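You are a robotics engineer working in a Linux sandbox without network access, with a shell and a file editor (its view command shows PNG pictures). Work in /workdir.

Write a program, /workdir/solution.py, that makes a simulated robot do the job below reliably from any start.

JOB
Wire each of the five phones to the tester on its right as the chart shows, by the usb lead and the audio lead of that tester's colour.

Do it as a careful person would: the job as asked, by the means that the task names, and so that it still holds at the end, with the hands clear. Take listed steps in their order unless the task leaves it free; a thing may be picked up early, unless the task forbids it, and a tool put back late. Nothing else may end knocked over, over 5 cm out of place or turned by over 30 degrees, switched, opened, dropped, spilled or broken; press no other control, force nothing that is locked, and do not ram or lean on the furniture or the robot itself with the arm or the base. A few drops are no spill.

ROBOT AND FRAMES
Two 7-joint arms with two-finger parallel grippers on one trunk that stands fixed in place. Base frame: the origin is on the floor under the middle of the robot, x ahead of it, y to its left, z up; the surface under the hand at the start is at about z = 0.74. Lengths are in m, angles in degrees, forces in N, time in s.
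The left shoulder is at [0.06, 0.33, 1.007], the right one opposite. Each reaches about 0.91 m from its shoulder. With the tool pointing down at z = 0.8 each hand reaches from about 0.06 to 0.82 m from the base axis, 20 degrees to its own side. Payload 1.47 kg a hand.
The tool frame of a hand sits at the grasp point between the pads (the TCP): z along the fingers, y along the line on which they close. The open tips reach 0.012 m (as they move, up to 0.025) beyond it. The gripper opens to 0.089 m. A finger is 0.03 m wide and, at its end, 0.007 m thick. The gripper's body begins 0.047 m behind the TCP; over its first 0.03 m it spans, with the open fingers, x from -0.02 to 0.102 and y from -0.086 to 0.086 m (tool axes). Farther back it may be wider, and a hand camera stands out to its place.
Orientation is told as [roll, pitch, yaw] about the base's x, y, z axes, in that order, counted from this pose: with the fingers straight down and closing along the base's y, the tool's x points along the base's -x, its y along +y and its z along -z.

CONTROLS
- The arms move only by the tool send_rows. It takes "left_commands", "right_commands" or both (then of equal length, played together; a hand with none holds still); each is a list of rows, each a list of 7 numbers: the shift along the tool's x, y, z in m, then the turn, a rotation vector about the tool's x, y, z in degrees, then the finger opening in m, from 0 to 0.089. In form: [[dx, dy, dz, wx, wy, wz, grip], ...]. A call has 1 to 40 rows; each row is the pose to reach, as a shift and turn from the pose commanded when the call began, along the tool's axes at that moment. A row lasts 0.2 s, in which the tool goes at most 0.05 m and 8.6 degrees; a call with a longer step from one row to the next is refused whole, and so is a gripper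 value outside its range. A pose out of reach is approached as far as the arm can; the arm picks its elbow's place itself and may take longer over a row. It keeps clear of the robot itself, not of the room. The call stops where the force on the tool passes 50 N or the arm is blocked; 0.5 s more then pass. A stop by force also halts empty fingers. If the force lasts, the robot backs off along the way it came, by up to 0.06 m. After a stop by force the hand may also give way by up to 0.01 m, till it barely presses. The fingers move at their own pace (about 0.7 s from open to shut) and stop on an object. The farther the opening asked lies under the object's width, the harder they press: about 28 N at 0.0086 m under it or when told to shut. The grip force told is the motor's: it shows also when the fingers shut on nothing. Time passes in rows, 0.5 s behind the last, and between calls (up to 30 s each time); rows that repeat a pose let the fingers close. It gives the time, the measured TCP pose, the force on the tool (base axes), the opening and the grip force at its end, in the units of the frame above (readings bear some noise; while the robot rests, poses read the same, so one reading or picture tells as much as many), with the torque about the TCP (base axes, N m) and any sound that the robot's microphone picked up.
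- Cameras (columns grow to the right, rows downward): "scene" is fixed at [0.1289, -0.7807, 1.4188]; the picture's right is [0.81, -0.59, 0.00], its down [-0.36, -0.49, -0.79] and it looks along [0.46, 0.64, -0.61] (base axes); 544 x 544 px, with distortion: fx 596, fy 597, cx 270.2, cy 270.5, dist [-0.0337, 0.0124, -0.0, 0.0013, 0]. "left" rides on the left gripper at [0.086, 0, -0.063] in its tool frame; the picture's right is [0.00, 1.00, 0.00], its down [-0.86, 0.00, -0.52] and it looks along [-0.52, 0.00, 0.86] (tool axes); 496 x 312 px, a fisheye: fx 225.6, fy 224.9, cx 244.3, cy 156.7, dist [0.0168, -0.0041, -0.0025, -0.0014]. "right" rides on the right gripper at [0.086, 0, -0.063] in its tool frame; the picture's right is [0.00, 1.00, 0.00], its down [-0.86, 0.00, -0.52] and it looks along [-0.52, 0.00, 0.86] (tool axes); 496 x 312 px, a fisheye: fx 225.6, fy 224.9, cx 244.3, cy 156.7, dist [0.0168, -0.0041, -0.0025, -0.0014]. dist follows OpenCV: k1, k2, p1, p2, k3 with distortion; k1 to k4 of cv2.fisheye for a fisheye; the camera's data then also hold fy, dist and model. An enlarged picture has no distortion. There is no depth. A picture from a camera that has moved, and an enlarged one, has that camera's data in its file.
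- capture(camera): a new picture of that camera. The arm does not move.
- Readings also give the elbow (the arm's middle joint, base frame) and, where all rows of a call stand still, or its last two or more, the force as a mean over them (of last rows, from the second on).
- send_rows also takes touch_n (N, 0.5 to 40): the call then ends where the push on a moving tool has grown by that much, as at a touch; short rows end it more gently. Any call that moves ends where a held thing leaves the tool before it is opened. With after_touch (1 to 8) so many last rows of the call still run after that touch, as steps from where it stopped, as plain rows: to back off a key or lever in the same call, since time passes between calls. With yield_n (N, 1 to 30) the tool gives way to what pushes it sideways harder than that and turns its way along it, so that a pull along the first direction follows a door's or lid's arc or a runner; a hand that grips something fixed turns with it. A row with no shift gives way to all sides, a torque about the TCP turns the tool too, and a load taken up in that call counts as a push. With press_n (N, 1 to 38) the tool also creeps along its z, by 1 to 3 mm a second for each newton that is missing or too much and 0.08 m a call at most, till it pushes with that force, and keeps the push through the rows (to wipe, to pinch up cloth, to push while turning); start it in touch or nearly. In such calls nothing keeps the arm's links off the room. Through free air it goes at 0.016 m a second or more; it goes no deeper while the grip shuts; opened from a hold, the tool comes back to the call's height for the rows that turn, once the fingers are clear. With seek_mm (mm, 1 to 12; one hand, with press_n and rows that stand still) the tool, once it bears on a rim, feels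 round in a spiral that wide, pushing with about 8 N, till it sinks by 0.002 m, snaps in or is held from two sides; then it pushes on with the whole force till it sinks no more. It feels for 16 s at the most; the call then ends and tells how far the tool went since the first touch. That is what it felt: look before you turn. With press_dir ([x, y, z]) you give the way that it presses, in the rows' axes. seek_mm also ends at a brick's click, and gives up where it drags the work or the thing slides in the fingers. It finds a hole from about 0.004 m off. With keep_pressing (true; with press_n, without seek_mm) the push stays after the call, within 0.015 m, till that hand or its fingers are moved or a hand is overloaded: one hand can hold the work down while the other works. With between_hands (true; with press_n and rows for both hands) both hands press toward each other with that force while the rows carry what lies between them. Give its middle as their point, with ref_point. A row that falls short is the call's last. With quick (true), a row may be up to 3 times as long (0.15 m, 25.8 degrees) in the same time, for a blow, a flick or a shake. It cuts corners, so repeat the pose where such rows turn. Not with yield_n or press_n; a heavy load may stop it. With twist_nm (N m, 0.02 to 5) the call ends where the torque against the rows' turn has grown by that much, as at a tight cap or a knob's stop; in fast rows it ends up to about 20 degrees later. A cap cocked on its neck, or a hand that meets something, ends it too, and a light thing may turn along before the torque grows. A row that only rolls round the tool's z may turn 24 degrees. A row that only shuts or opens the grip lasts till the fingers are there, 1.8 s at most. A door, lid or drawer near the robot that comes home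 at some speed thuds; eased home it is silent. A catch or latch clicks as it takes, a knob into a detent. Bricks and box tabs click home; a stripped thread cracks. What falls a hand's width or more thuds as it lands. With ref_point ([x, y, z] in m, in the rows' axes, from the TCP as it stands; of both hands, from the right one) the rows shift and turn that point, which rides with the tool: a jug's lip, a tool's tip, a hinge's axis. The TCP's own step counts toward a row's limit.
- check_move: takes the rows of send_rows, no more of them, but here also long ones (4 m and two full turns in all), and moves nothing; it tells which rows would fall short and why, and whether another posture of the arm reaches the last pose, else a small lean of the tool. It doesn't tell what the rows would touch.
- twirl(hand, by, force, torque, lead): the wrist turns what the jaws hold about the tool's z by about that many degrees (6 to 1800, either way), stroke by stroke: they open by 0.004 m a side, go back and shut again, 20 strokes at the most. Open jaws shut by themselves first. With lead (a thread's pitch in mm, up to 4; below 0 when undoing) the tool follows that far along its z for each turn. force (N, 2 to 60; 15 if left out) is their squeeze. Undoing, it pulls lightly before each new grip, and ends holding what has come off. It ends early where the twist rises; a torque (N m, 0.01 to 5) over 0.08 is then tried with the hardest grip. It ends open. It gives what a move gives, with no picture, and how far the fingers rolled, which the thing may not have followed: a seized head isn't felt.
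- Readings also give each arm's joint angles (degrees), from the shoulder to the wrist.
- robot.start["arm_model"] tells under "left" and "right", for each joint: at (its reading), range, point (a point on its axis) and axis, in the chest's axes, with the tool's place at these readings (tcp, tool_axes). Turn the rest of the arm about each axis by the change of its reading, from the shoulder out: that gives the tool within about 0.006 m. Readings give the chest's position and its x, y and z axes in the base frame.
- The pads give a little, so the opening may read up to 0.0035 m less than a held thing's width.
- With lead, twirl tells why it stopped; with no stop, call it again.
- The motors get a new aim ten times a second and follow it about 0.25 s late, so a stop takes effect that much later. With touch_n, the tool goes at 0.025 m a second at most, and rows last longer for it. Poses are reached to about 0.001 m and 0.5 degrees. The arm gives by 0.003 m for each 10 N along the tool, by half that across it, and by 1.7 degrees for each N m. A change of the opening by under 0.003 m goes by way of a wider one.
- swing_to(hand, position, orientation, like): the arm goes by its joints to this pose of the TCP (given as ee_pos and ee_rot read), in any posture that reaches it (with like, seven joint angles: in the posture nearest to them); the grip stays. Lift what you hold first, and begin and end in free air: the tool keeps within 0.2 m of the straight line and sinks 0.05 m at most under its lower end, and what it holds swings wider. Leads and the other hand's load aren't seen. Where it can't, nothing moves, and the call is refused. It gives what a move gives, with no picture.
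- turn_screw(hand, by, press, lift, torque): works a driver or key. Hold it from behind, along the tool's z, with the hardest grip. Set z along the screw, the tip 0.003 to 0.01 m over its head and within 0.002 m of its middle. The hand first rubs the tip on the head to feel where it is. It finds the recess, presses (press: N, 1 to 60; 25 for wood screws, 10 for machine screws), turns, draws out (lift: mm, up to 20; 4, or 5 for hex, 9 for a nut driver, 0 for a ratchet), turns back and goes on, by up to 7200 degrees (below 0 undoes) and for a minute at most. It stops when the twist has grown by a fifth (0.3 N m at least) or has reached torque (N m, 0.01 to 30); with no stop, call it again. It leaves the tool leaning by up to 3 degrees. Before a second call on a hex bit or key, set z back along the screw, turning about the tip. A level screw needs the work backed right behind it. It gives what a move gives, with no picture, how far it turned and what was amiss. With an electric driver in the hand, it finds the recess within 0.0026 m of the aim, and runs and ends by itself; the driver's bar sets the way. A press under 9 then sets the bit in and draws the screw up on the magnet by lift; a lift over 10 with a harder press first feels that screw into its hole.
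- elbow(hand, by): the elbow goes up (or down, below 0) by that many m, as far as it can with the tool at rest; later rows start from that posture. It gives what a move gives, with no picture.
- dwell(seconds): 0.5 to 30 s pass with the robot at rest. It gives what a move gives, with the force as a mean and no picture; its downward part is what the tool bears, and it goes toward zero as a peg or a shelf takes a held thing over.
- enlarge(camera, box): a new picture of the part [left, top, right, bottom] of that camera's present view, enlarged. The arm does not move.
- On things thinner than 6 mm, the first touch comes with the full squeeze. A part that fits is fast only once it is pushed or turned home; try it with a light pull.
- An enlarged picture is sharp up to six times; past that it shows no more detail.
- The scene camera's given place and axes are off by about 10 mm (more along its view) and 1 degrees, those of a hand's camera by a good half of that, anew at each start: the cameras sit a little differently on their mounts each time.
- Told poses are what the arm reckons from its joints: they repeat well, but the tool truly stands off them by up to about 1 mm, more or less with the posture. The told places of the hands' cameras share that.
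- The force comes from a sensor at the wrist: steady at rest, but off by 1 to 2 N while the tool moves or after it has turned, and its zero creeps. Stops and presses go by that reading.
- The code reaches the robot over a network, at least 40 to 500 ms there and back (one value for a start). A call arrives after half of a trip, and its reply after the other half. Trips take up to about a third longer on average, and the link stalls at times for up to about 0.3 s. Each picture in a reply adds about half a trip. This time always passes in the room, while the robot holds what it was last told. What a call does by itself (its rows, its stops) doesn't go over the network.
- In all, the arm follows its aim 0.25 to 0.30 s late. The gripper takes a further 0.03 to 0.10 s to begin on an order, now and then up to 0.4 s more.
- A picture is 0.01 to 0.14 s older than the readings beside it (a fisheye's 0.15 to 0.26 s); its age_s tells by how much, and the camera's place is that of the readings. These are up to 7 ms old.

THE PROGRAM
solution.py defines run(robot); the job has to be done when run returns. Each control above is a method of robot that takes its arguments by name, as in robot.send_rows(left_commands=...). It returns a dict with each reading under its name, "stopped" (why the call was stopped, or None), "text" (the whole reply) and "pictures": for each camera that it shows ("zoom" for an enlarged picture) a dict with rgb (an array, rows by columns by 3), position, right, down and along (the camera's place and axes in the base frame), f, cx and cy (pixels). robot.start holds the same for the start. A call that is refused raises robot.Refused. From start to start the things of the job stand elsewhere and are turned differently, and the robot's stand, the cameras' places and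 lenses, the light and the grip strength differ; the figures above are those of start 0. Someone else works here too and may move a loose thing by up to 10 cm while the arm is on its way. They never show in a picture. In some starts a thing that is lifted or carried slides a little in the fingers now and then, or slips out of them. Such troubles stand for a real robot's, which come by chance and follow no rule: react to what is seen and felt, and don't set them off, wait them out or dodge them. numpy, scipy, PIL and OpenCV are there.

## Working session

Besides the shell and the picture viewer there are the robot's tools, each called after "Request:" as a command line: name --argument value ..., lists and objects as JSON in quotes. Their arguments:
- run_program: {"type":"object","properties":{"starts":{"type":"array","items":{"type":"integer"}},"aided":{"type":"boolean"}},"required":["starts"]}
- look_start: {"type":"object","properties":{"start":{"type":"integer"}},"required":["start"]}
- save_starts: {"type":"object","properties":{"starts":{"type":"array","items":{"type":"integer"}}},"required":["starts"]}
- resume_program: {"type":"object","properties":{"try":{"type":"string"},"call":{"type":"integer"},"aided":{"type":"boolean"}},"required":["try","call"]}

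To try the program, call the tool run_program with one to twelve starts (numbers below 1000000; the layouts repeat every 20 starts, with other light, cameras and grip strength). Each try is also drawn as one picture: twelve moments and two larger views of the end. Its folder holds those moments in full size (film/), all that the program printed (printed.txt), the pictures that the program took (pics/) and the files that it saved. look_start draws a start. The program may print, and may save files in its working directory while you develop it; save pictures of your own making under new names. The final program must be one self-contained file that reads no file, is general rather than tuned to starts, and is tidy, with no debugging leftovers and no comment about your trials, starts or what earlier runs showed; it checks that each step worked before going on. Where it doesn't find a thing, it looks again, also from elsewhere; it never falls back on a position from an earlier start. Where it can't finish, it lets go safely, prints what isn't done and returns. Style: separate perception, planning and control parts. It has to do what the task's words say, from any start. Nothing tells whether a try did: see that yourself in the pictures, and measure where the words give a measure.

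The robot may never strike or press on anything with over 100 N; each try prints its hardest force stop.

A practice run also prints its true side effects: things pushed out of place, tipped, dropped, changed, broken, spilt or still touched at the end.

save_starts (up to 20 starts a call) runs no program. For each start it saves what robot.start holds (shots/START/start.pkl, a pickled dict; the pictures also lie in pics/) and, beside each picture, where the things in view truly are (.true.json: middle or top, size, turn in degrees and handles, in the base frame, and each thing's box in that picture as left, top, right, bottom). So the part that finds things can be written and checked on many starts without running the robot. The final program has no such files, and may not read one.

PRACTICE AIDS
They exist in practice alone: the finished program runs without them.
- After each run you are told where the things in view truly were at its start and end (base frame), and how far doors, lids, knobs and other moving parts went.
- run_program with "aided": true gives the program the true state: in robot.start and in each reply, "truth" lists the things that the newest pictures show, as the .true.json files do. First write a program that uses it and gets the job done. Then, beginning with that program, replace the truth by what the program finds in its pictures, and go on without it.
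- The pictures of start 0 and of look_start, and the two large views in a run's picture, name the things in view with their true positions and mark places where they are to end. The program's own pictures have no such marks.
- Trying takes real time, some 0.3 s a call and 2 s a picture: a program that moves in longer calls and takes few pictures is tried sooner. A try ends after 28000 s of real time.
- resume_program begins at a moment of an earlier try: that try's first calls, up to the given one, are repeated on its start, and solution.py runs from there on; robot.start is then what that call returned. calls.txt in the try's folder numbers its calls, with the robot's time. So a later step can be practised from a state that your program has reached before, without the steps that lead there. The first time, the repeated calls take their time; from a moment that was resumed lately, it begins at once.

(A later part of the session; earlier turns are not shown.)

```bash
cd /workdir && ls -R runs/002_start0 && cat runs/002_start0/calls.txt && cat runs/002_start0/printed.txt | cut -c1-700 | head -120
```

```text
runs/002_start0:
calls.txt
film
film.png
pics
printed.txt
solution.py

runs/002_start0/film:
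00_0s.png
01_0s.png
02_5s.png
03_5s.png
04_5s.png
05_5s.png
06_11s.png
07_11s.png
08_11s.png
09_11s.png
10_12s.png
11_12s.png

runs/002_start0/pics:
000_left.json
000_left.png
000_right.json
000_right.png
000_scene.json
000_scene.png
001_zoom.json
001_zoom.png
005_right.json
005_right.png
006_zoom.json
006_zoom.png
007_zoom.json
007_zoom.png
008_zoom.json
008_zoom.png
010_right.json
010_right.png
011_zoom.json
011_zoom.png
014_right.json
014_right.png
015_zoom.json
015_zoom.png
1 0.4 s enlarge
2 2.8 s send_rows
3 5.3 s send_rows
4 5.5 s capture
5 5.9 s enlarge
6 6.2 s enlarge
7 6.5 s enlarge
8 8.4 s send_rows
9 8.6 s capture
10 8.9 s enlarge
11 10.9 s send_rows
12 11.1 s capture
13 11.4 s enlarge
cap 1.3895039558410645 ['stopped', 'text', '2.46 times; it has an f, cx and cy of its own', 'truth', 'pictures'] {'zoom': {'position': array([ 0.1289, -0.7807,  1.4188]), 'right': array([ 0.8101, -0.5863,  0.    ]), 'down': array([-0.3575, -0.494 , -0.7926]), 'along': array([ 0.4647,  0.6421, -0.6098]), 'f': 1468.2, 'cx': 37.3, 'cy': 471.2, 'age_s': 0.102, 'rgb': (544, 544, 3)}}
2.46 times; it has an f, cx and cy of its own
move 1.0923740863800049 ['stopped', 'text', 'time', 'left_ee_pos', 'left_ee_rot', 'left_contact_force', 'left_mean force', 'left_moment', 'left_grip_width', 'left_finger_force', 'left_joint angles', 'left_elbow', 'right_ee_pos', 'right_ee_rot', 'right_contact_force', 'right_mean force', 'right_moment', 'right_grip_width', 'right_finger_force', 'right_joint angles', 'right_elbow', "left joints allow a turn about the tool's z of", 'chest position', 'chest axes', 'truth', 'pictures'] []
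time: 2.8
left_ee_pos: [0.4494, 0.2995, 0.9997]
left_ee_rot: [0.0, 0.0, 0.0]
left_contact_force: [-0.2, 0.2, 0.0]
left_mean force: [-0.02, 0.48, -0.24]
left_moment: [-0.04, -0.05, 0.01]
left_grip_width: 0.0889
left_finger_force: 0.1
left_joint angles: [21.9, -17.0, -15.7, 128.3, -4.9, 68.2, -171.3]
left_elbow: [0.0309, 0.357, 1.302]
right_ee_pos: [0.4265, -0.1818, 1.052]
right_ee_rot: [0.0, -0.1, 0.1]
right_contact_force: [-0.4, -0.2, -0.4]
right_mean force: [-0.13, 0.13, -0.07]
right_moment: [0.03, -0.06, -0.01]
right_grip_width: 0.0889
right_finger_force: 0.1
right_joint angles: [83.3, -27.9, -49.3, 118.9, -21.1, 80.7, -139.0]
right_elbow: [0.087, -0.4411, 1.282]
left joints allow a turn about the tool's z of: [10.0, -360.0]
chest position: [0.0, 0.0, 1.0069]
chest axes: [[1.0, 0.0, 0.0], [0.0, 1.0, 0.0], [0.0, 0.0, 1.0]]
move 1.2447433471679688 ['stopped', 'text', 'time', 'left_ee_pos', 'left_ee_rot', 'left_contact_force', 'left_mean force', 'left_moment', 'left_grip_width', 'left_finger_force', 'left_joint angles', 'left_elbow', 'right_ee_pos', 'right_ee_rot', 'right_contact_force', 'right_mean force', 'right_moment', 'right_grip_width', 'right_finger_force', 'right_joint angles', 'right_elbow', "right joints allow a turn about the tool's z of", 'chest position', 'chest axes', 'truth', 'pictures'] []
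time: 5.3
left_ee_pos: [0.4497, 0.2999, 0.9999]
left_ee_rot: [0.0, 0.0, 0.0]
left_contact_force: [0.1, 0.0, 0.1]
left_mean force: [-0.06, 0.03, -0.02]
left_moment: [-0.01, 0.01, 0.0]
left_grip_width: 0.0889
left_finger_force: 0.0
left_joint angles: [21.9, -16.9, -15.7, 128.2, -4.8, 68.2, -171.3]
left_elbow: [0.0309, 0.357, 1.302]
right_ee_pos: [0.4999, -0.1202, 0.7993]
right_ee_rot: [0.0, 0.0, 0.2]
right_contact_force: [0.0, 0.2, 0.1]
right_mean force: [0.55, 0.79, -0.66]
right_moment: [-0.03, 0.0, 0.0]
right_grip_width: 0.0889
right_finger_force: 0.0
right_joint angles: [67.5, 24.5, -43.0, 123.2, 25.4, 41.2, -172.8]
right_elbow: [0.1531, -0.199, 1.2581]
right joints allow a turn about the tool's z of: [360.0, -10.0]
chest position: [0.0, 0.0, 1.0069]
chest axes: [[1.0, 0.0, 0.0], [0.0, 1.0, 0.0], [0.0, 0.0, 1.0]]
cap 1.4259603023529053 ['stopped', 'text', 'taken', 'truth', 'pictures'] {'right': {'position': array([ 0.4139, -0.1196,  0.8622]), 'right': array([-3.e-03,  1.e+00,  5.e-04]), 'down': array([0.8557, 0.0022, 0.5174]), 'along': array([ 0.5175,  0.0019, -0.8557]), 'f': 225.6, 'cx': 244.3, 'cy': 156.7, 'fy': 224.9, 'dist': array([ 0.0168, -0.0041, -0.0025, -0.0014]), 'model': 'fisheye', 'age_s': 0.242, 'rgb': (312, 496, 3)}}
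taken
cap 0.8574566841125488 ['stopped', 'text', '2.46 times; it has an f, cx and cy of its own', 'truth', 'pictures'] {'zoom': {'position': array([ 0.4139, -0.1196,  0.8622]), 'right': array([-3.1e-03,  1.0e+00,  7.0e-04]), 'down': array([0.8557, 0.0022, 0.5175]), 'along': array([ 0.5176,  0.0021, -0.8557]), 'f': 555.0, 'cx': 248.8, 'cy': 16.9, 'age_s': 0.25, 'rgb': (496, 496, 3)}}
2.46 times; it has an f, cx and cy of its own
cap 0.6761276721954346 ['stopped', 'text', '4.99 times; it has an f, cx and cy of its own', 'truth', 'pictures'] {'zoom': {'position': array([ 0.4139, -0.1196,  0.8623]), 'right': array([-3.2e-03,  1.0e+00,  7.0e-04]), 'down': array([0.8556, 0.0023, 0.5175]), 'along': array([ 0.5176,  0.0022, -0.8556]), 'f': 1125.0, 'cx': 243.7, 'cy': -175.0, 'age_s': 0.237, 'rgb': (496, 496, 3)}}
4.99 times; it has an f, cx and cy of its own
cap 0.7303628921508789 ['stopped', 'text', '2.79 times; it has an f, cx and cy of its own', 'truth', 'pictures'] {'zoom': {'position': array([ 0.4139, -0.1196,  0.8622]), 'right': array([-3.2e-03,  1.0e+00,  6.0e-04]), 'down': array([0.8556, 0.0024, 0.5175]), 'along': array([ 0.5176,  0.0021, -0.8556]), 'f': 629.2, 'cx': 248.9, 'cy': 303.4, 'age_s': 0.225, 'rgb': (496, 496, 3)}}
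2.79 times; it has an f, cx and cy of its own
move 0.9387025833129883 ['stopped', 'text', 'time', 'left_ee_pos', 'left_ee_rot', 'left_contact_force', 'left_mean force', 'left_moment', 'left_grip_width', 'left_finger_force', 'left_joint angles', 'left_elbow', 'right_ee_pos', 'right_ee_rot', 'right_contact_force', 'right_mean force', 'right_moment', 'right_grip_width', 'right_finger_force', 'right_joint angles', 'right_elbow', "right joints allow a turn about the tool's z of", 'chest position', 'chest axes', 'truth', 'pictures'] []
time: 8.4
left_ee_pos: [0.4498, 0.2996, 0.9999]
left_ee_rot: [0.0, 0.0, 0.0]
left_contact_force: [-0.1, 0.1, 0.1]
left_mean force: [-0.15, 0.05, -0.12]
left_moment: [-0.02, -0.01, 0.0]
left_grip_width: 0.0889
left_finger_force: 0.2
left_joint angles: [21.9, -16.9, -15.7, 128.2, -4.8, 68.2, -171.3]
left_elbow: [0.0309, 0.357, 1.302]
right_ee_pos: [0.5302, -0.1995, 0.7811]
right_ee_rot: [0.0, -0.1, -0.1]
right_contact_force: [0.1, 0.6, -0.2]
right_mean force: [0.1, 0.36, -0.36]
right_moment: [-0.08, 0.02, 0.0]
right_grip_width: 0.0889
right_finger_force: 0.1
right_joint angles: [40.0, 22.5, -24.6, 124.1, 15.6, 36.2, -175.5]
right_elbow: [0.1939, -0.246, 1.2591]
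right joints allow a turn about the tool's z of: [360.0, -50.0]
chest position: [0.0, 0.0, 1.0069]
chest axes: [[1.0, 0.0, 0.0], [0.0, 1.0, 0.0], [0.0, 0.0, 1.0]]
cap 0.9977884292602539 ['stopped', 'text', 'taken', 'truth', 'pictures'] {'right': {'position': array([ 0.4442, -0.1987,  0.8434]), 'right': array([ 3.4e-03,  1.0e+00, -1.0e-04]), 'down': array([ 0.8553, -0.0029,  0.5181]), 'along': array([ 0.5181, -0.0019, -0.8553]), 'f': 225.6, 'cx': 244.3, 'cy': 156.7, 'fy': 224.9, 'dist': array([ 0.0168, -0.0041, -0.0025, -0.0014]), 'model': 'fisheye', 'age_s': 0.244, 'rgb': (312, 496, 3)}}
taken
cap 0.8855340480804443 ['stopped', 'text', '2.46 times; it has an f, cx and cy of its own', 'truth', 'pictures'] {'zoom': {'position': array([ 0.4442, -0.1987,  0.8433]), 'right': array([ 3.6e-03,  1.0e+00, -2.0e-04]), 'down': array([ 0.8554, -0.003 ,  0.518 ]), 'along': array([ 0.518 , -0.002 , -0.8554]), 'f': 555.0, 'cx': 248.8, 'cy': 16.9, 'age_s': 0.231, 'rgb': (496, 496, 3)}}
2.46 times; it has an f, cx and cy of its own
move 0.93052077293396 ['stopped', 'text', 'time', 'left_ee_pos', 'left_ee_rot', 'left_contact_force', 'left_mean force', 'left_moment', 'left_grip_width', 'left_finger_force', 'left_joint angles', 'left_elbow', 'right_ee_pos', 'right_ee_rot', 'right_contact_force', 'right_mean force', 'right_moment', 'right_grip_width', 'right_finger_force', 'right_joint angles', 'right_elbow', "right joints allow a turn about the tool's z of", 'chest position', 'chest axes', 'truth', 'pictures'] []
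time: 10.9
left_ee_pos: [0.4497, 0.2997, 0.9999]
left_ee_rot: [0.0, 0.0, 0.0]
left_contact_force: [0.1, -0.2, -0.3]
left_mean force: [0.01, -0.04, -0.05]
left_moment: [0.03, 0.02, 0.01]
left_grip_width: 0.0889
left_finger_force: 0.1
left_joint angles: [21.9, -16.9, -15.7, 128.2, -4.9, 68.2, -171.3]
left_elbow: [0.0309, 0.357, 1.302]
right_ee_pos: [0.5601, -0.2003, 0.84]
right_ee_rot: [0.1, -20.0, -0.3]
right_contact_force: [0.0, 0.4, -1.1]
right_mean force: [0.19, 0.34, -0.56]
right_moment: [-0.05, -0.05, -0.03]
right_grip_width: 0.0889
right_finger_force: 0.1
right_joint angles: [44.7, 12.0, -28.8, 134.9, -0.5, 15.4, -161.9]
right_elbow: [0.1531, -0.273, 1.284]
right joints allow a turn about the tool's z of: [360.0, -20.0]
chest position: [0.0, 0.0, 1.0069]
chest axes: [[1.0, 0.0, 0.0], [0.0, 1.0, 0.0], [0.0, 0.0, 1.0]]
cap 1.2100913524627686 ['stopped', 'text', 'taken', 'truth', 'pictures'] {'right': {'position': array([ 0.4576, -0.1992,  0.8693]), 'right': array([6.4e-03, 1.0e+00, 6.0e-04]), 'down': array([ 0.6269, -0.0044,  0.7791]), 'along': array([ 0.7791, -0.0046, -0.6269]), 'f': 225.6, 'cx': 244.3, 'cy': 156.7, 'fy': 224.9, 'dist': array([ 0.0168, -0.0041, -0.0025, -0.0014]), 'model': 'fisheye', 'age_s': 0.227, 'rgb': (312, 496, 3)}}
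taken
cap 0.8035438060760498 ['stopped', 'text', '1.73 times; it has an f, cx and cy of its own', 'truth', 'pictures'] {'zoom': {'position': array([ 0.4576, -0.1992,  0.8692]), 'right': array([6.4e-03, 1.0e+00, 5.0e-04]), 'down': array([ 0.627 , -0.0043,  0.779 ]), 'along': array([ 0.779 , -0.0047, -0.627 ]), 'f': 390.7, 'cx': 248.5, 'cy': 239.9, 'age_s': 0.248, 'rgb': (496, 496, 3)}}
1.73 times; it has an f, cx and cy of its own
```

View /workdir/runs/002_start0/film.png

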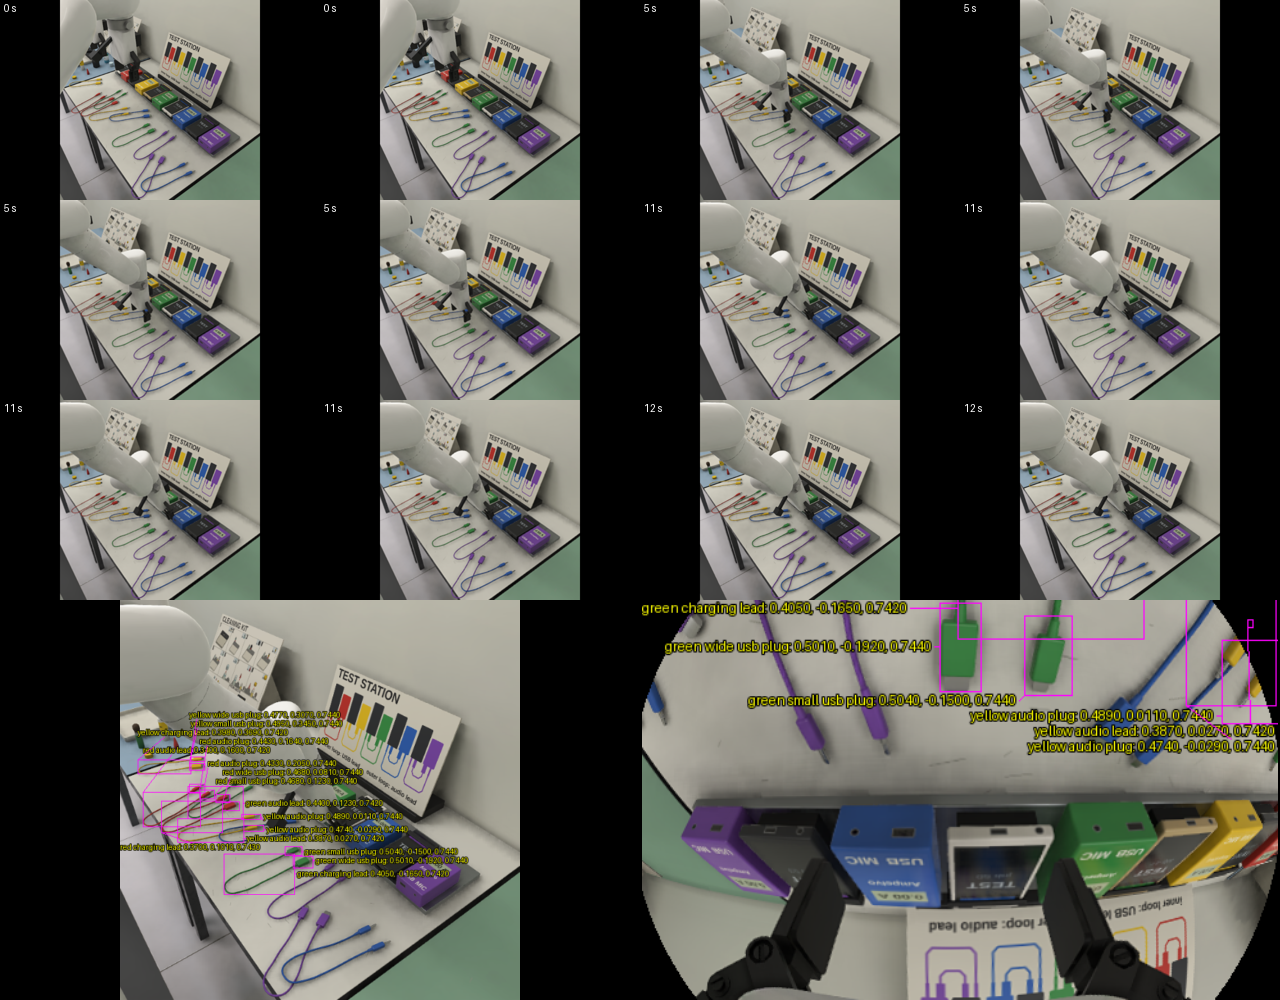

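```bash
cd /workdir && python3 -c "
import cv2,numpy as np
d='runs/002_start0/pics/'
def L(n,r=True):
    im=cv2.imread(d+n+'.png')
    if r: im=im[::-1,::-1]
    o=np.zeros((544,544,3),np.uint8); o[:im.shape[0],:im.shape[1]]=im; return o
cv2.imwrite('tmp/a.png',np.vstack([np.hstack([L('001_zoom',0),L('006_zoom'),L('007_zoom')]),np.hstack([L('008_zoom'),L('011_zoom'),L('015_zoom')])]))
"
```

```text
(no output)
```

View /workdir/tmp/a.png

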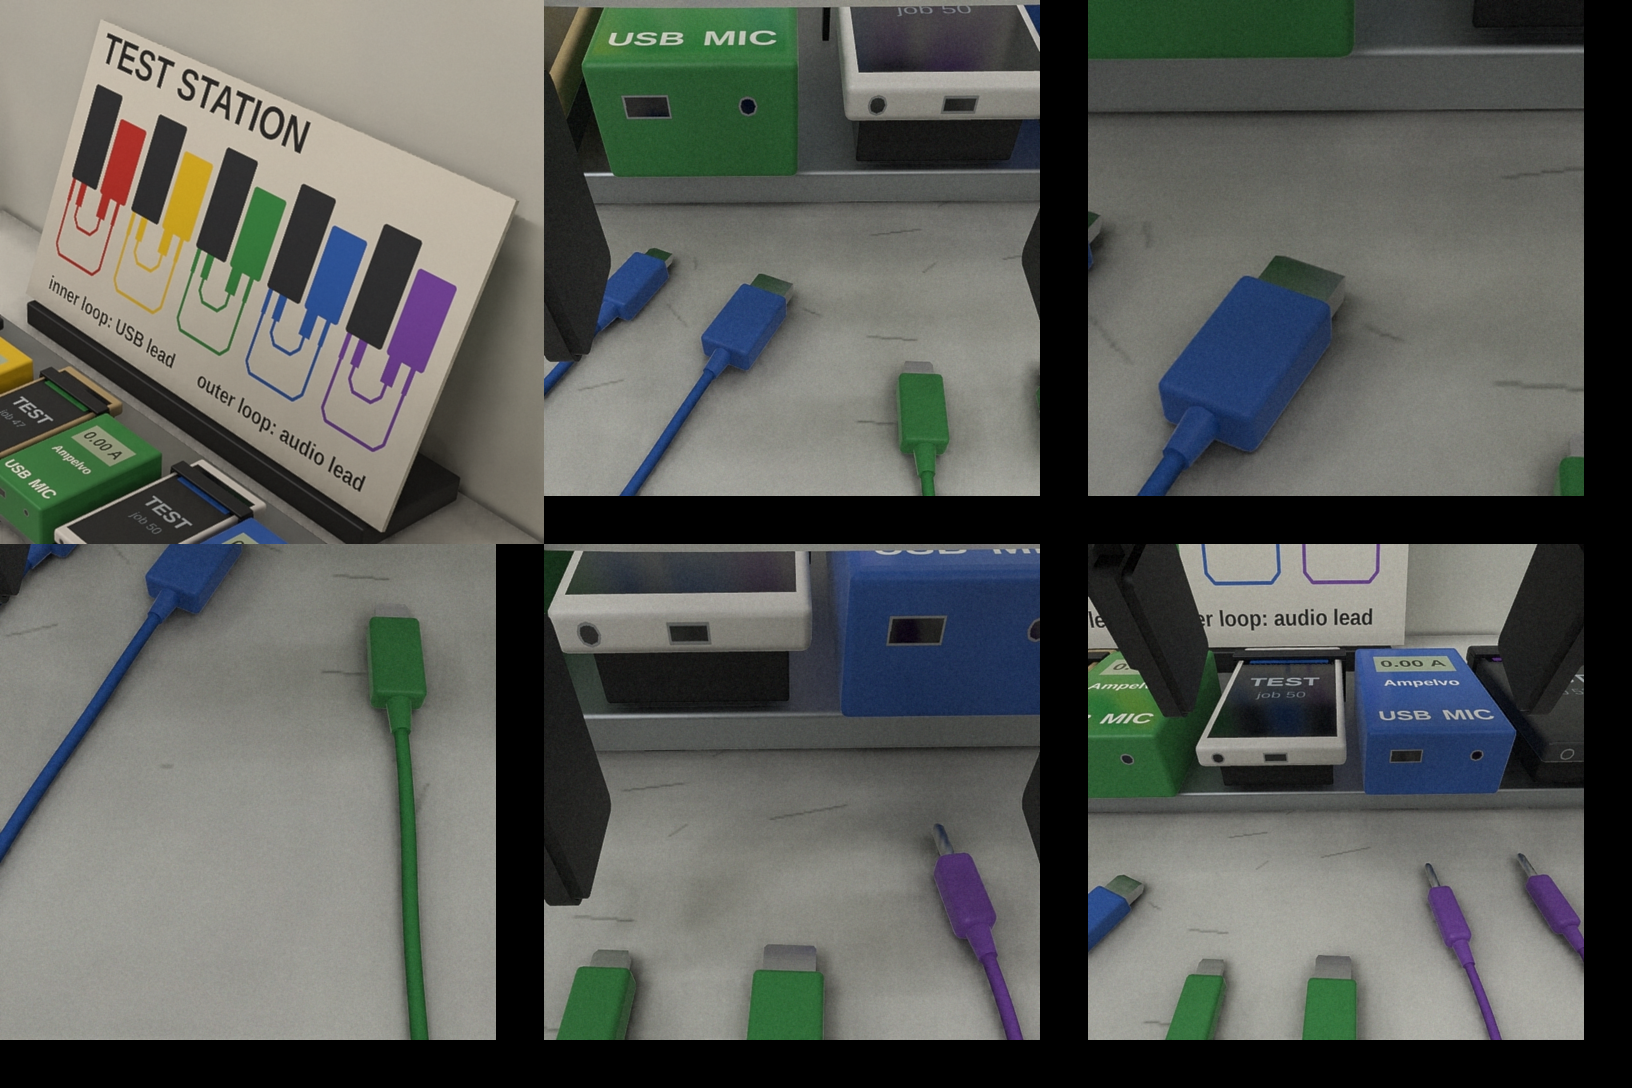

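```bash
mkdir -p /workdir/dev && cd /workdir && cat > dev/xlib.py <<'EOF'
import numpy as np, pickle, time, os, json
from scipy.spatial.transform import Rotation as Rot
R0=np.diag([-1.,1,-1])
def rot(e): return Rot.from_euler('xyz',e,degrees=True).as_matrix()@R0
class X:
    def __init__(s,robot):
        s.r=robot; s.st=robot.start; s.cmd={}; s.g={}
        for h in('left','right'): s.sync(h); s.g[h]=min(0.089,s.st[h+'_grip_width'])
        s.truth=robot.start.get('truth')
    def sync(s,h): s.cmd[h]=(np.array(s.st[h+'_ee_pos']),rot(s.st[h+'_ee_rot']))
    def show(s,h,tag=''):
        t=s.st
        print(tag,'t',t['time'],h,t[h+'_ee_pos'],t[h+'_ee_rot'],'F',t.get(h+'_mean force',t[h+'_contact_force']),'M',t[h+'_moment'],'g',t[h+'_grip_width'],t[h+'_finger_force'],'j7',t[h+'_joint angles'][-1],'stop',t['stopped'],
          [ (k,v) for k,v in t.items() if not k.startswith(('left_','right_','chest')) and k not in('text','truth','pictures','time','stopped') and 'allow' not in k])
    def move(s,h,p=None,e=None,g=None,step=0.04,hold=2,d=None,tag='',**kw):
        p0,Rr=s.cmd[h]
        p=p0 if p is None else np.array(p,float)
        if d is not None: p=p+np.array(d)
        R1=Rr if e is None else rot(e)
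        if g is not None: s.g[h]=g
        dd=Rr.T@(p-p0); w=Rot.from_matrix(Rr.T@R1).as_rotvec(degrees=True)
        n=int(max(np.linalg.norm(dd)/step,np.linalg.norm(w)/7))+1
        rows=[[*map(float,dd*k/n),*map(float,w*k/n),s.g[h]] for k in range(1,n+1)]
        rows+=[rows[-1]]*hold
        s.st=s.r.send_rows(**{h+'_commands':rows},**kw)
        if 'truth' in s.st: s.truth=s.st['truth']
        s.cmd[h]=(p,R1)
        if s.st['stopped'] or 'press_n' in kw: s.sync(h)
        s.show(h,tag)
    def cap(s,h,box=None):
        r=s.r.capture(camera=h) if box is None else s.r.enlarge(camera=h,box=box)
        if 'truth' in r: s.truth=r['truth']
        return r
EOF
cat > dev/e2.py <<'EOF'
def run(robot):
    x=X(robot)
    print(os.getcwd(),os.listdir('.'))
    print(x.truth)
    x.move('left',[0.45,0.35,1.0],[0,0,0])
    x.move('right',[0.55,-0.15,0.80],[0,0,0],g=0.0)
    x.cap('right')
    x.cap('right',[194,212,294,312])
    x.move('right',[0.55,-0.15,0.75],touch_n=2,step=0.003,hold=0,tag='touch')
    x.move('right',d=[0,0,0.002]); 
    for i in range(5): x.move('right',d=[0,0,-0.0005],tag='down')
    x.cap('right',[194,212,294,312])
    x.move('right',[0.55,-0.15,0.79],g=0.03)
    x.move('right',[0.55,-0.15,0.755],touch_n=2,step=0.003,hold=0,tag='touch30')
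    x.move('right',[0.55,-0.15,0.79],g=0.089)
    for i in range(6): x.move('right',d=[0,0.0002,0],tag='tiny')
    for i in range(6): x.move('right',d=[0,-0.0002,0],tag='tiny')
    for p,e in [([0.55,-0.16,0.80],[0,0,0]),([0.55,-0.24,0.80],[0,0,0]),([0.55,-0.32,0.80],[0,0,0]),([0.55,-0.40,0.80],[0,0,0]),([0.55,-0.08,0.80],[0,0,0]),([0.55,0,0.80],[0,0,0]),
       ([0.55,-0.2,0.82],[0,-20,0]),([0.55,-0.2,0.82],[0,0,-25]),([0.55,-0.2,0.82],[0,-10,15]),([0.55,-0.2,0.83],[15,0,0]),([0.55,-0.2,0.83],[-15,0,0])]:
        x.move('right',p,e)
        x.cap('right',[164,170,324,312])
    print(x.truth)
EOF
cat dev/xlib.py dev/e2.py > solution.py
```

```text
(no output)
```

Request:
run_program --starts '[0]' --aided true

```text
start 0: the program ran to its end; ended at 66 s after 49 calls; force stops 0; side effects: none; picture: runs/003_start0/film.png
truly, at the start (base frame, m): red charging lead middle [0.37, 0.101, 0.743]; red small usb plug middle [0.468, 0.123, 0.744], turned -90.0 degrees; red wide usb plug middle [0.468, 0.081, 0.744], turned -90.0 degrees; red audio lead middle [0.34, 0.16, 0.742]; red audio plug middle [0.433, 0.205, 0.744], turned -76.0 degrees; red audio plug middle [0.443, 0.164, 0.744], turned -76.0 degrees; yellow charging lead middle [0.398, 0.369, 0.742]; yellow small usb plug middle [0.495, 0.345, 0.744], turned -116.0 degrees; yellow wide usb plug middle [0.477, 0.307, 0.744], turned -116.0 degrees; yellow audio lead middle [0.387, 0.027, 0.742]; yellow audio plug middle [0.489, 0.011, 0.744], turned -110.0 degrees; yellow audio plug middle [0.474, -0.029, 0.744], turned -109.0 degrees; green charging lead middle [0.405, -0.165, 0.742]; green small usb plug middle [0.504, -0.15, 0.744], turned -93.0 degrees; green wide usb plug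 middle [0.501, -0.192, 0.744], turned -93.0 degrees; green audio lead middle [0.44, 0.123, 0.742]
truly, at the end (base frame, m): red charging lead middle [0.37, 0.101, 0.743]; red small usb plug middle [0.468, 0.123, 0.744], turned -90.0 degrees; red wide usb plug middle [0.468, 0.081, 0.744], turned -90.0 degrees; red audio lead middle [0.34, 0.16, 0.742]; red audio plug middle [0.433, 0.205, 0.744], turned -76.0 degrees; red audio plug middle [0.443, 0.164, 0.744], turned -76.0 degrees; yellow charging lead middle [0.398, 0.369, 0.742]; yellow small usb plug middle [0.495, 0.345, 0.744], turned -116.0 degrees; yellow wide usb plug middle [0.477, 0.307, 0.744], turned -116.0 degrees; yellow audio lead middle [0.387, 0.027, 0.742]; yellow audio plug middle [0.489, 0.011, 0.744], turned -110.0 degrees; yellow audio plug middle [0.474, -0.029, 0.744], turned -109.0 degrees; green charging lead middle [0.405, -0.165, 0.742]; green small usb plug middle [0.504, -0.15, 0.744], turned -93.0 degrees; green wide usb plug middle [0.501, -0.192, 0.744], turned -93.0 degrees; green audio lead middle [0.44, 0.123, 0.742]
742], [0.447, 0.081, 0.744], [0.45, 0.123, 0.744]], 'top_z': 0.745}, {'name': 'red small usb plug', 'centre': [0.468, 0.123, 0.744], 'size': [0.012, 0.008, 0.038], 'yaw': -90.0, 'tilt': 90, 'foot_top_z': [0.74, 0.748]}, {'name': 'red wide usb plug', 'centre': [0.468, 0.081, 0.744], 'size': [0.016, 0.008, 0.044], 'yaw': -90.0, 'tilt': 90, 'foot_top_z': [0.74, 0.748]}, {'name': 'red audio lead', 'centre': [0.34, 0.16, 0.742], 'corners': [[0.273, 0.16, 0.741], [0.28, 0.131, 0.741], [0.422, 0.159, 0.744], [0.412, 0.2, 0.744]], 'top_z': 0.744}, {'name': 'red audio plug', 'centre': [0.433, 0.205, 0.744], 'size': [0.01, 0.008, 0.046], 'yaw': -76.0, 'tilt': 90, 'foot_top_z':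 [0.74, 0.748]}, {'name': 'red audio plug', 'centre': [0.443, 0.164, 0.744], 'size': [0.01, 0.008, 0.046], 'yaw': -76.0, 'tilt': 90, 'foot_top_z': [0.74, 0.748]}, {'name': 'yellow charging lead', 'centre': [0.398, 0.369, 0.742], 'corners': [[0.337, 0.38, 0.742], [0.458, 0.316, 0.744], [0.479, 0.353, 0.744], [0.353, 0.41, 0.742]], 'top_z': 0.744}, {'name': 'yellow small usb plug', 'centre': [0.495, 0.345, 0.744], 'size': [0.012, 0.008, 0.038], 'yaw': -116.0, 'tilt': 90, 'foot_top_z': [0.74, 0.747]}, {'name': 'yellow wide usb plug', 'centre': [0.477, 0.307, 0.744], 'size': [0.016, 0.008, 0.044], 'yaw': -116.0, 'tilt': 90, 'foot_top_z': [0.74, 0.748]}, {'name': 'yellow audio lead', 'centre': [0.387, 0.027, 0.742], 'corners': [[0.321, 0.037, 0.742], [0.453, -0.022, 0.744], [0.469, 0.019, 0.744], [0.329, 0.063, 0.742]], 'top_z': 0.744}, {'name': 'yellow audio plug', 'centre': [0.489, 0.011, 0.744], 'size': [0.01, 0.008, 0.046], 'yaw': -110.0, 'tilt': 90, 'foot_top_z': [0.74, 0.748]}, {'name': 'yellow audio plug', 'centre': [0.474, -0.029, 0.744], 'size': [0.01, 0.008, 0.046], 'yaw': -109.0, 'tilt': 90, 'foot_top_z': [0.74, 0.748]}, {'name': 'green charging lead', 'centre': [0.405, -0.165, 0.742], 'corners': [[0.338, -0.174, 0.742], [0.48, -0.191, 0.744], [0.486, -0.149, 0.744], [0.344, -0.145, 0.742]], 'top_z': 0.744}, {'name': 'green small usb plug', 'centre': [0.504, -0.15, 0.744], 'size': [0.012, 0.008, 0.038], 'yaw': -93.0, 'tilt': 90, 'foot_top_z': [0.74, 0.747]}, {'name': 'green wide usb plug', 'centre': [0.501, -0.192, 0.744], 'size': [0.016, 0.008, 0.044], 'yaw': -93.0, 'tilt': 90, 'foot_top_z': [0.74, 0.748]}, {'name': 'green audio lead', 'centre': [0.44, 0.123, 0.742], 'corners': [[0.374, 0.124, 0.742], [0.379, 0.094, 0.742], [0.523, 0.117, 0.744], [0.512, 0.158, 0.744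]], 'top_z': 0.744}]
```

```bash
cd /workdir && cut -c1-220 runs/003_start0/printed.txt | head -50; ls runs/003_start0/pics | tr '\n' ' '; python3 -c "
import cv2,numpy as np,glob
fs=sorted(glob.glob('runs/003_start0/pics/*zoom.png'))
ims=[cv2.resize(cv2.imread(f)[::-1,::-1],(400,400),interpolation=cv2.INTER_AREA) for f in fs][:12]
cv2.imwrite('tmp/a.png',np.vstack([np.hstack(ims[i:i+4]) for i in (0,4,8)]))
"
```

```text
/workdir/runs/003_start0 ['.link', 'solution.py', 'printed.txt', 'pics']
[{'name': 'red charging lead', 'centre': [0.37, 0.101, 0.743], 'corners': [[0.307, 0.113, 0.742], [0.305, 0.083, 0.742], [0.447, 0.081, 0.744], [0.45, 0.123, 0.744]], 'top_z': 0.745}, {'name': 'red small usb plug', 'cent
 t 2.4 left [0.4498, 0.3496, 0.9999] [0.0, 0.0, 0.0] F [0.12, 0.6, -0.2] M [0.0, -0.01, 0.0] g 0.0889 0.1 j7 -175.2 stop None []
 t 5.2 right [0.5501, -0.1503, 0.7998] [0.0, -0.1, 0.2] F [0.51, 0.57, -0.61] M [-0.03, 0.0, 0.0] g 0.0 22.8 j7 -175.6 stop None []
touch t 9.3 right [0.5497, -0.1496, 0.7661] [0.0, -0.1, 0.2] F [-0.3, 0.2, -0.3] M [-0.05, -0.07, 0.0] g 0.0 22.4 j7 -175.1 stop stopped in row 14 (right hand): the force on the tool changed by as much as was asked; the 
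 t 10.7 right [0.5496, -0.1498, 0.7678] [0.0, -0.1, 0.2] F [-0.28, -0.2, -0.01] M [0.05, -0.02, -0.01] g 0.0 22.7 j7 -175.0 stop None []
down t 12.0 right [0.5507, -0.15, 0.7675] [0.0, -0.1, 0.2] F [-0.38, 0.24, -0.05] M [-0.04, -0.05, 0.0] g 0.0 22.5 j7 -174.1 stop None []
down t 13.4 right [0.5507, -0.1504, 0.7666] [0.0, -0.1, 0.2] F [-0.36, -0.08, -0.07] M [-0.01, -0.04, 0.0] g 0.0 22.7 j7 -172.8 stop None []
down t 14.8 right [0.5505, -0.1502, 0.7663] [0.0, -0.1, 0.2] F [-0.23, -0.04, -0.12] M [-0.06, -0.04, 0.0] g 0.0 23.1 j7 -171.7 stop None []
down t 16.1 right [0.5503, -0.15, 0.7661] [0.0, -0.1, 0.2] F [-0.31, 0.02, -0.28] M [-0.06, -0.05, 0.0] g 0.0 22.4 j7 -170.8 stop None []
down t 17.5 right [0.5502, -0.1499, 0.7655] [0.0, -0.1, 0.2] F [-0.49, -0.12, 1.39] M [0.03, -0.08, 0.01] g 0.0 22.7 j7 -169.8 stop None []
 t 19.2 right [0.5499, -0.1506, 0.7895] [0.0, -0.1, 0.2] F [-0.48, -0.21, 0.12] M [0.04, -0.06, -0.01] g 0.0299 0.1 j7 -168.7 stop None []
touch30 t 21.9 right [0.5505, -0.15, 0.7665] [0.0, -0.1, 0.2] F [0.2, 0.2, 0.0] M [-0.06, 0.02, 0.0] g 0.0299 0.3 j7 -169.3 stop stopped in row 10 (right hand): the force on the tool changed by as much as was asked; the 
 t 23.3 right [0.5499, -0.1501, 0.79] [0.1, 0.0, 0.2] F [-0.04, 0.46, 0.17] M [-0.11, 0.0, 0.0] g 0.0889 0.1 j7 -168.3 stop None []
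tiny t 24.7 right [0.5499, -0.1506, 0.7899] [0.1, 0.0, 0.2] F [0.22, 0.76, -0.11] M [-0.09, 0.02, 0.0] g 0.0889 0.1 j7 -168.3 stop None []
tiny t 26.1 right [0.5505, -0.1498, 0.79] [0.1, 0.0, 0.2] F [-0.29, 0.39, -0.04] M [-0.04, -0.08, 0.0] g 0.0889 0.1 j7 -168.2 stop None []
tiny t 27.4 right [0.5505, -0.1498, 0.79] [0.1, 0.0, 0.2] F [-0.26, 0.3, 0.02] M [-0.07, -0.07, 0.0] g 0.0889 0.1 j7 -168.2 stop None []
tiny t 28.9 right [0.5505, -0.1498, 0.79] [0.1, 0.0, 0.2] F [-0.14, 0.51, -0.17] M [-0.08, -0.03, 0.0] g 0.0889 0.0 j7 -168.2 stop None []
tiny t 30.2 right [0.5496, -0.1493, 0.7897] [0.1, 0.0, 0.2] F [0.01, 0.44, 0.08] M [-0.07, 0.04, 0.0] g 0.0889 0.0 j7 -168.1 stop None []
tiny t 31.6 right [0.5497, -0.1493, 0.7897] [0.1, 0.0, 0.2] F [0.13, 0.41, 0.24] M [-0.07, 0.01, 0.0] g 0.0889 0.0 j7 -168.1 stop None []
tiny t 33.0 right [0.5497, -0.1493, 0.7897] [0.1, 0.0, 0.2] F [0.03, 0.41, 0.24] M [-0.1, -0.02, 0.0] g 0.0889 0.1 j7 -168.1 stop None []
tiny t 34.4 right [0.5497, -0.1493, 0.7897] [0.1, 0.0, 0.2] F [0.08, 0.33, 0.16] M [-0.09, 0.0, 0.0] g 0.0889 0.1 j7 -168.1 stop None []
tiny t 35.7 right [0.5507, -0.1497, 0.7897] [0.1, 0.0, 0.2] F [-0.12, 0.45, -0.06] M [-0.06, -0.02, 0.01] g 0.0889 0.0 j7 -168.2 stop None []
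tiny t 37.1 right [0.5507, -0.1497, 0.7897] [0.1, 0.0, 0.2] F [-0.07, 0.5, -0.06] M [-0.09, 0.02, 0.0] g 0.0889 0.0 j7 -168.2 stop None []
tiny t 38.5 right [0.5507, -0.1497, 0.7897] [0.1, 0.0, 0.2] F [-0.14, 0.39, 0.07] M [-0.11, -0.04, 0.0] g 0.0889 0.0 j7 -168.2 stop None []
tiny t 39.8 right [0.5499, -0.1508, 0.79] [0.1, 0.0, 0.2] F [0.33, 0.05, 0.16] M [0.01, 0.07, 0.0] g 0.0889 0.0 j7 -168.3 stop None []
 t 41.2 right [0.55, -0.1602, 0.7998] [0.1, 0.0, -0.3] F [-0.16, 0.43, 0.26] M [-0.11, -0.02, 0.0] g 0.0889 0.0 j7 -168.4 stop None []
 t 43.1 right [0.5499, -0.2403, 0.7998] [0.1, 0.0, -0.3] F [-0.2, 0.19, 0.07] M [-0.03, -0.01, 0.0] g 0.0889 0.0 j7 -175.3 stop None []
 t 45.2 right [0.5491, -0.3201, 0.7999] [0.0, 0.0, -0.3] F [-0.14, 0.35, 0.04] M [-0.06, -0.04, 0.0] g 0.0889 0.1 j7 -175.3 stop None []
 t 47.4 right [0.5495, -0.4003, 0.7997] [-0.1, 0.1, -0.3] F [-0.37, 0.48, 0.04] M [-0.08, -0.05, 0.0] g 0.0889 0.0 j7 -175.1 stop None []
 t 50.6 right [0.5501, -0.0805, 0.7998] [0.0, -0.1, -0.2] F [-0.23, 0.82, -0.07] M [-0.06, -0.09, 0.01] g 0.0889 0.1 j7 -136.0 stop None []
 t 52.7 right [0.5499, 0.0002, 0.8] [0.0, -0.1, -0.2] F [0.15, 0.72, -0.12] M [-0.1, 0.02, 0.0] g 0.0889 0.1 j7 -129.0 stop None []
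 t 55.4 right [0.5498, -0.2005, 0.8196] [0.2, -19.7, -0.2] F [-0.18, 0.71, -0.74] M [-0.12, -0.05, -0.04] g 0.0889 0.1 j7 -133.3 stop None []
 t 57.9 right [0.5502, -0.1999, 0.8197] [0.0, 0.0, -25.1] F [-0.05, -0.04, 0.75] M [0.01, 0.02, 0.0] g 0.0889 0.0 j7 -128.4 stop None []
 t 60.6 right [0.5498, -0.2003, 0.8198] [0.1, -10.1, 14.8] F [-0.16, 0.56, -1.02] M [-0.08, -0.06, -0.01] g 0.0889 0.0 j7 -163.5 stop None []
 t 62.9 right [0.5501, -0.1999, 0.8299] [14.8, -0.1, 0.0] F [-0.16, 0.92, 0.01] M [-0.11, 0.0, -0.01] g 0.0889 0.0 j7 -168.6 stop None []
 t 65.4 right [0.5501, -0.2007, 0.83] [-15.0, 0.0, -0.1] F [-0.23, -0.65, -0.26] M [0.03, -0.05, 0.01] g 0.0889 0.1 j7 -138.4 stop None []
[{'name': 'red charging lead', 'centre': [0.37, 0.101, 0.743], 'corners': [[0.307, 0.113, 0.742], [0.305, 0.083, 0.742], [0.447, 0.081, 0.744], [0.45, 0.123, 0.744]], 'top_z': 0.745}, {'name': 'red small usb plug', 'cent
000_left.json 000_left.png 000_right.json 000_right.png 000_scene.json 000_scene.png 004_right.json 004_right.png 005_zoom.json 005_zoom.png 015_zoom.json 015_zoom.png 036_zoom.json 036_zoom.png 038_zoom.json 038_zoom.png 041_zoom.json 041_zoom.png 043_zoom.json 043_zoom.png 046_zoom.json 046_zoom.png 048_zoom.json 048_zoom.png 050_zoom.json 050_zoom.png 053_zoom.json 053_zoom.png 055_zoom.json 055_zoom.png 057_zoom.json 057_zoom.png 060_zoom.json 060_zoom.png 
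```

View /workdir/tmp/a.png

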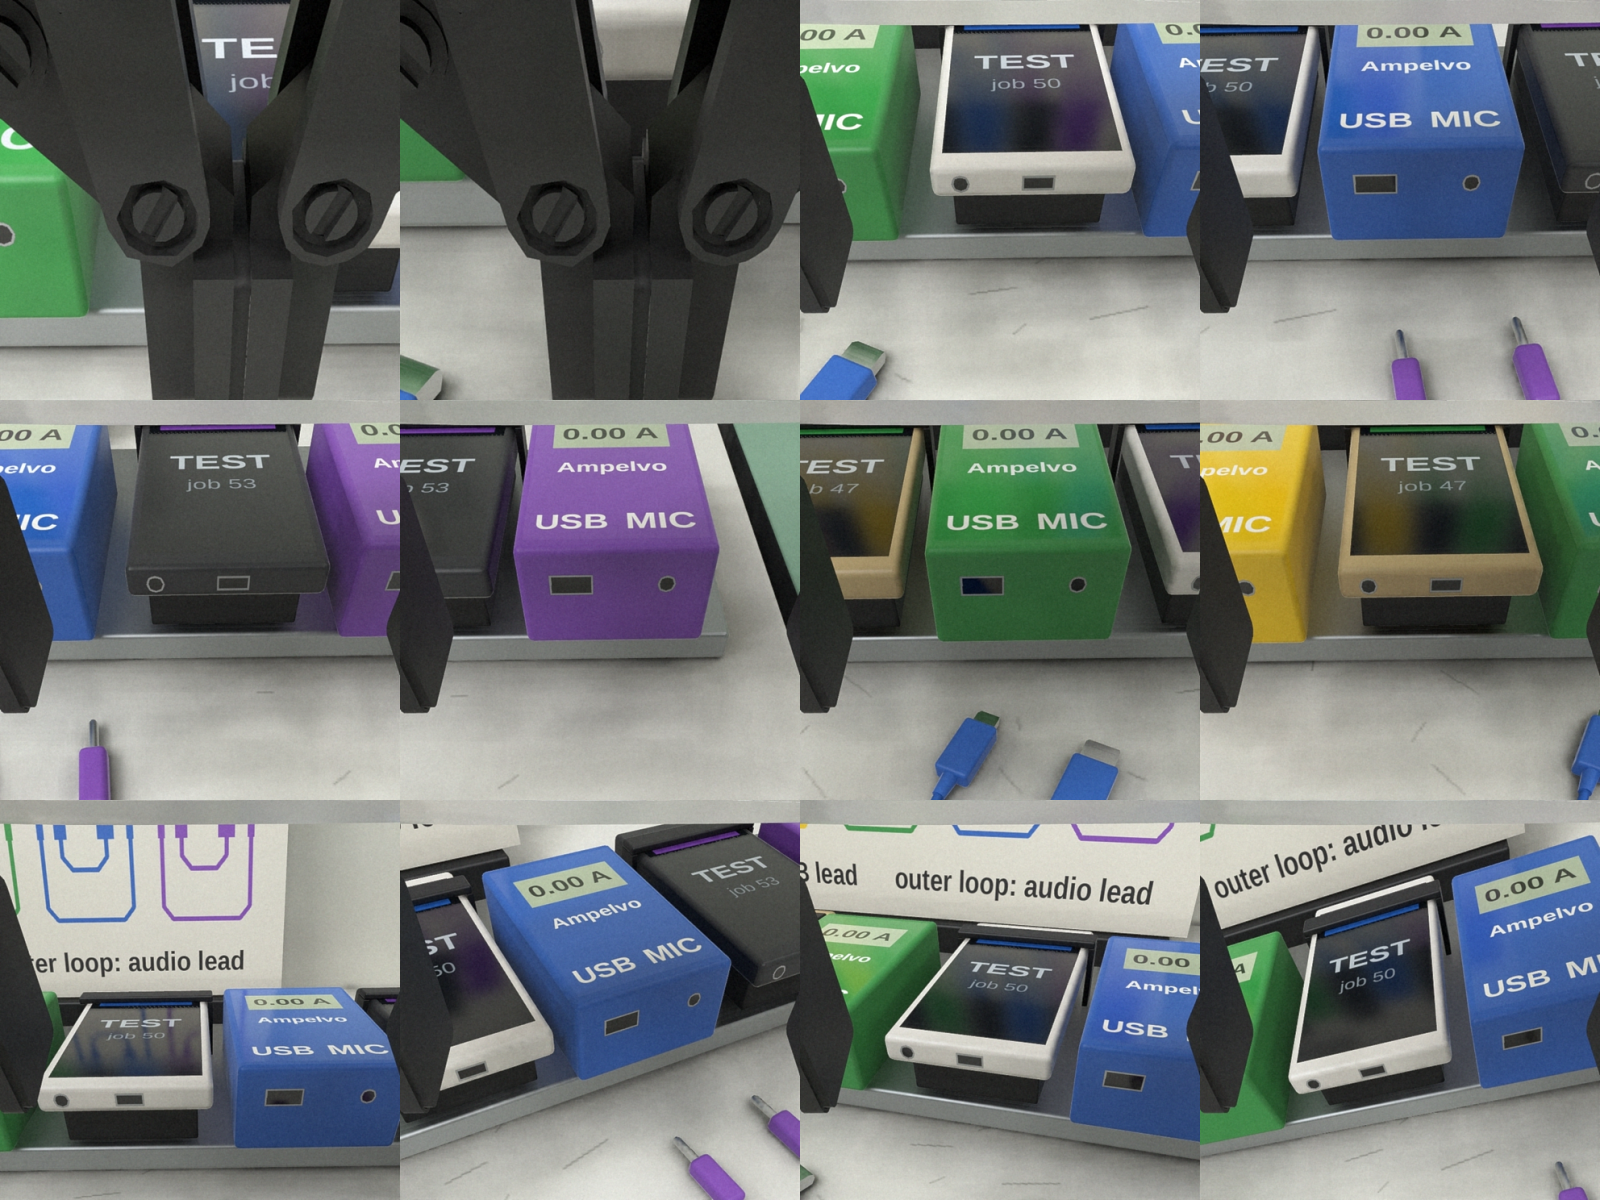

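```bash
cd /workdir && cat > dev/geo.py <<'EOF'
import numpy as np, cv2, json, glob
from scipy.spatial.transform import Rotation as Rot
from scipy.optimize import least_squares
def load(f):
    d=json.load(open(f[:-4]+'.json')); d={k:(np.array(v) if isinstance(v,list) else v) for k,v in d.items()}
    d['rgb']=cv2.imread(f)[:,:,::-1].copy(); return d
def pose(d,c=None):
    R=np.stack([d['right'],d['down'],d['along']],1); u,_,v=np.linalg.svd(R); R=u@v; p=d['position']
    if c is not None: p=p+R@c[:3]; R=R@Rot.from_rotvec(c[3:6]).as_matrix()
    return p,R
def proj(d,P,c=None):
    p,R=pose(d,c); q=(np.asarray(P)-p)@R
    if d.get('model')=='fisheye':
        r=np.hypot(q[...,0],q[...,1])+1e-12; th=np.arctan2(r,q[...,2]); k=d['dist']
        s=th*(1+k[0]*th**2+k[1]*th**4+k[2]*th**6+k[3]*th**8)/r
        return np.stack([d['f']*q[...,0]*s+d['cx'],d['fy']*q[...,1]*s+d['cy']],-1)
    return np.stack([d['f']*q[...,0]/q[...,2]+d['cx'],d['f']*q[...,1]/q[...,2]+d['cy']],-1)
def ray(d,uv,c=None):
    p,R=pose(d,c); return p,R@np.array([(uv[0]-d['cx'])/d['f'],(uv[1]-d['cy'])/d['f'],1])
def rect(d,o,a,b,w,h,c=None):
    U,V=np.meshgrid(np.arange(w),np.arange(h)); P=np.array(o)+U[...,None]*np.array(a)+V[...,None]*np.array(b)
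    m=proj(d,P,c).astype(np.float32); return cv2.remap(d['rgb'],m[...,0],m[...,1],cv2.INTER_CUBIC)
EOF
cat > tmp/b.py <<'EOF'
import sys; sys.path.insert(0,'dev')
from geo import *
fs=sorted(glob.glob('runs/003_start0/pics/*zoom.png'))[2:]
D=[load(f) for f in fs]
obs={0:{'bpa':(960,183),'bpu':(1039,183)},1:{'btu':(1375,184),'bta':(1471,183),'ppa':(1593,181)},2:{'ppa':(155,583),'ppu':(233,583)},3:{'ptu':(571,585),'pta':(666,584)},
4:{'gtu':(982,586),'gta':(1077,585)},5:{'yta':(1247,588),'gpa':(1368,586),'gpu':(1446,586)},6:{'bpa':(61,1100),'bpu':(129,1100),'btu':(284,1097),'bta':(368,1096)},
7:{'bpu':(471,1071),'btu':(621,1022),'bta':(693,1000),'ppa':(779,972)},8:{'bpa':(907,1052),'bpu':(969,1060),'btu':(1123,1081)},9:{'bpa':(1311,1085),'bpu':(1376,1072),'btu':(1523,1038)}}
O=[]
for i,o in obs.items():
    for n,(u,v) in o.items():
        uv=np.array([495-((u%400+.5)*496/400-.5),495-((v%400+.5)*496/400-.5)])
        g=cv2.cvtColor(D[i]['rgb'],cv2.COLOR_RGB2GRAY).astype(np.float32)
        O.append((i,n,uv))
names=sorted(set(o[1] for o in O))
def res(x):
    c=x[:6]; X,yaw,Z=x[6:9]; r=[]
    for i,n,uv in O:
        y=x[9+names.index(n)]
        r+=list(proj(D[i],[X+yaw*y,y,Z],c)-uv)
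    return np.r_[r,c[:3]/0.01,c[3:]/0.02]
x0=np.r_[np.zeros(6),0.6,0,0.77,[-0.2]*len(names)]
s=least_squares(res,x0,x_scale=0.001); print(np.round(s.x[:9],4),np.round(res(s.x),1))
for n,y in sorted(zip(names,s.x[9:]),key=lambda t:-t[1]): print(n,round(y,4))
print(np.sqrt(np.diag(np.linalg.inv(s.jac.T@s.jac)))[:9].round(4))
np.save('tmp/c0r.npy',s.x[:6])
c=s.x[:6];X,yaw,Z=s.x[6:9]
out=[]
for i,y in((0,-0.16),(1,-0.24),(2,-0.32)):
    out.append(rect(D[i],[X+yaw*(y+.04),y+.04,Z+0.02],[-yaw*1e-4,-1e-4,0],[0,0,-1e-4],800,550,c))
im=np.hstack(out[:2]); 
for k in range(0,1600,100): im[:8,k]=255
for k in range(0,550,50): im[k,:8]=255
cv2.imwrite('tmp/a.png',im[:,:,::-1])
EOF
python3 tmp/b.py
```

```text
[ 5.500e-03 -1.900e-03 -4.000e-03 -1.500e-03  6.200e-03  8.400e-03
  6.020e-01  4.000e-04  7.748e-01] [-0.  -2.2 -0.3 -0.6  0.4 -1.   0.9 -0.4 -1.  -0.5  0.3 -1.6 -0.  -0.2
  0.   1.4  0.   1.8  0.   0.8  0.   1.3 -0.  -0.3 -0.  -0.7  0.   0.7
  1.  -1.  -0.7  0.2 -0.5 -0.8 -0.9 -0.5 -1.1  0.  -0.1 -1.8 -0.4 -0.6
  0.4 -1.6  1.1  0.4 -0.7  0.  -0.8  0.9 -2.   2.4  3.8  2.7  0.5  1.3
  0.5 -0.2 -0.4 -0.1  0.3  0.4]
yta 0.0568
gpa 0.0164
gpu -0.0097
gtu -0.0684
gta -0.1001
bpa -0.1413
bpu -0.1677
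btu -0.2264
bta -0.2583
ppa -0.2994
ppu -0.3255
ptu -0.3849
pta -0.4166
[0.0012 0.0011 0.0006 0.0056 0.0049 0.0026 0.0004 0.0009 0.0007]
```

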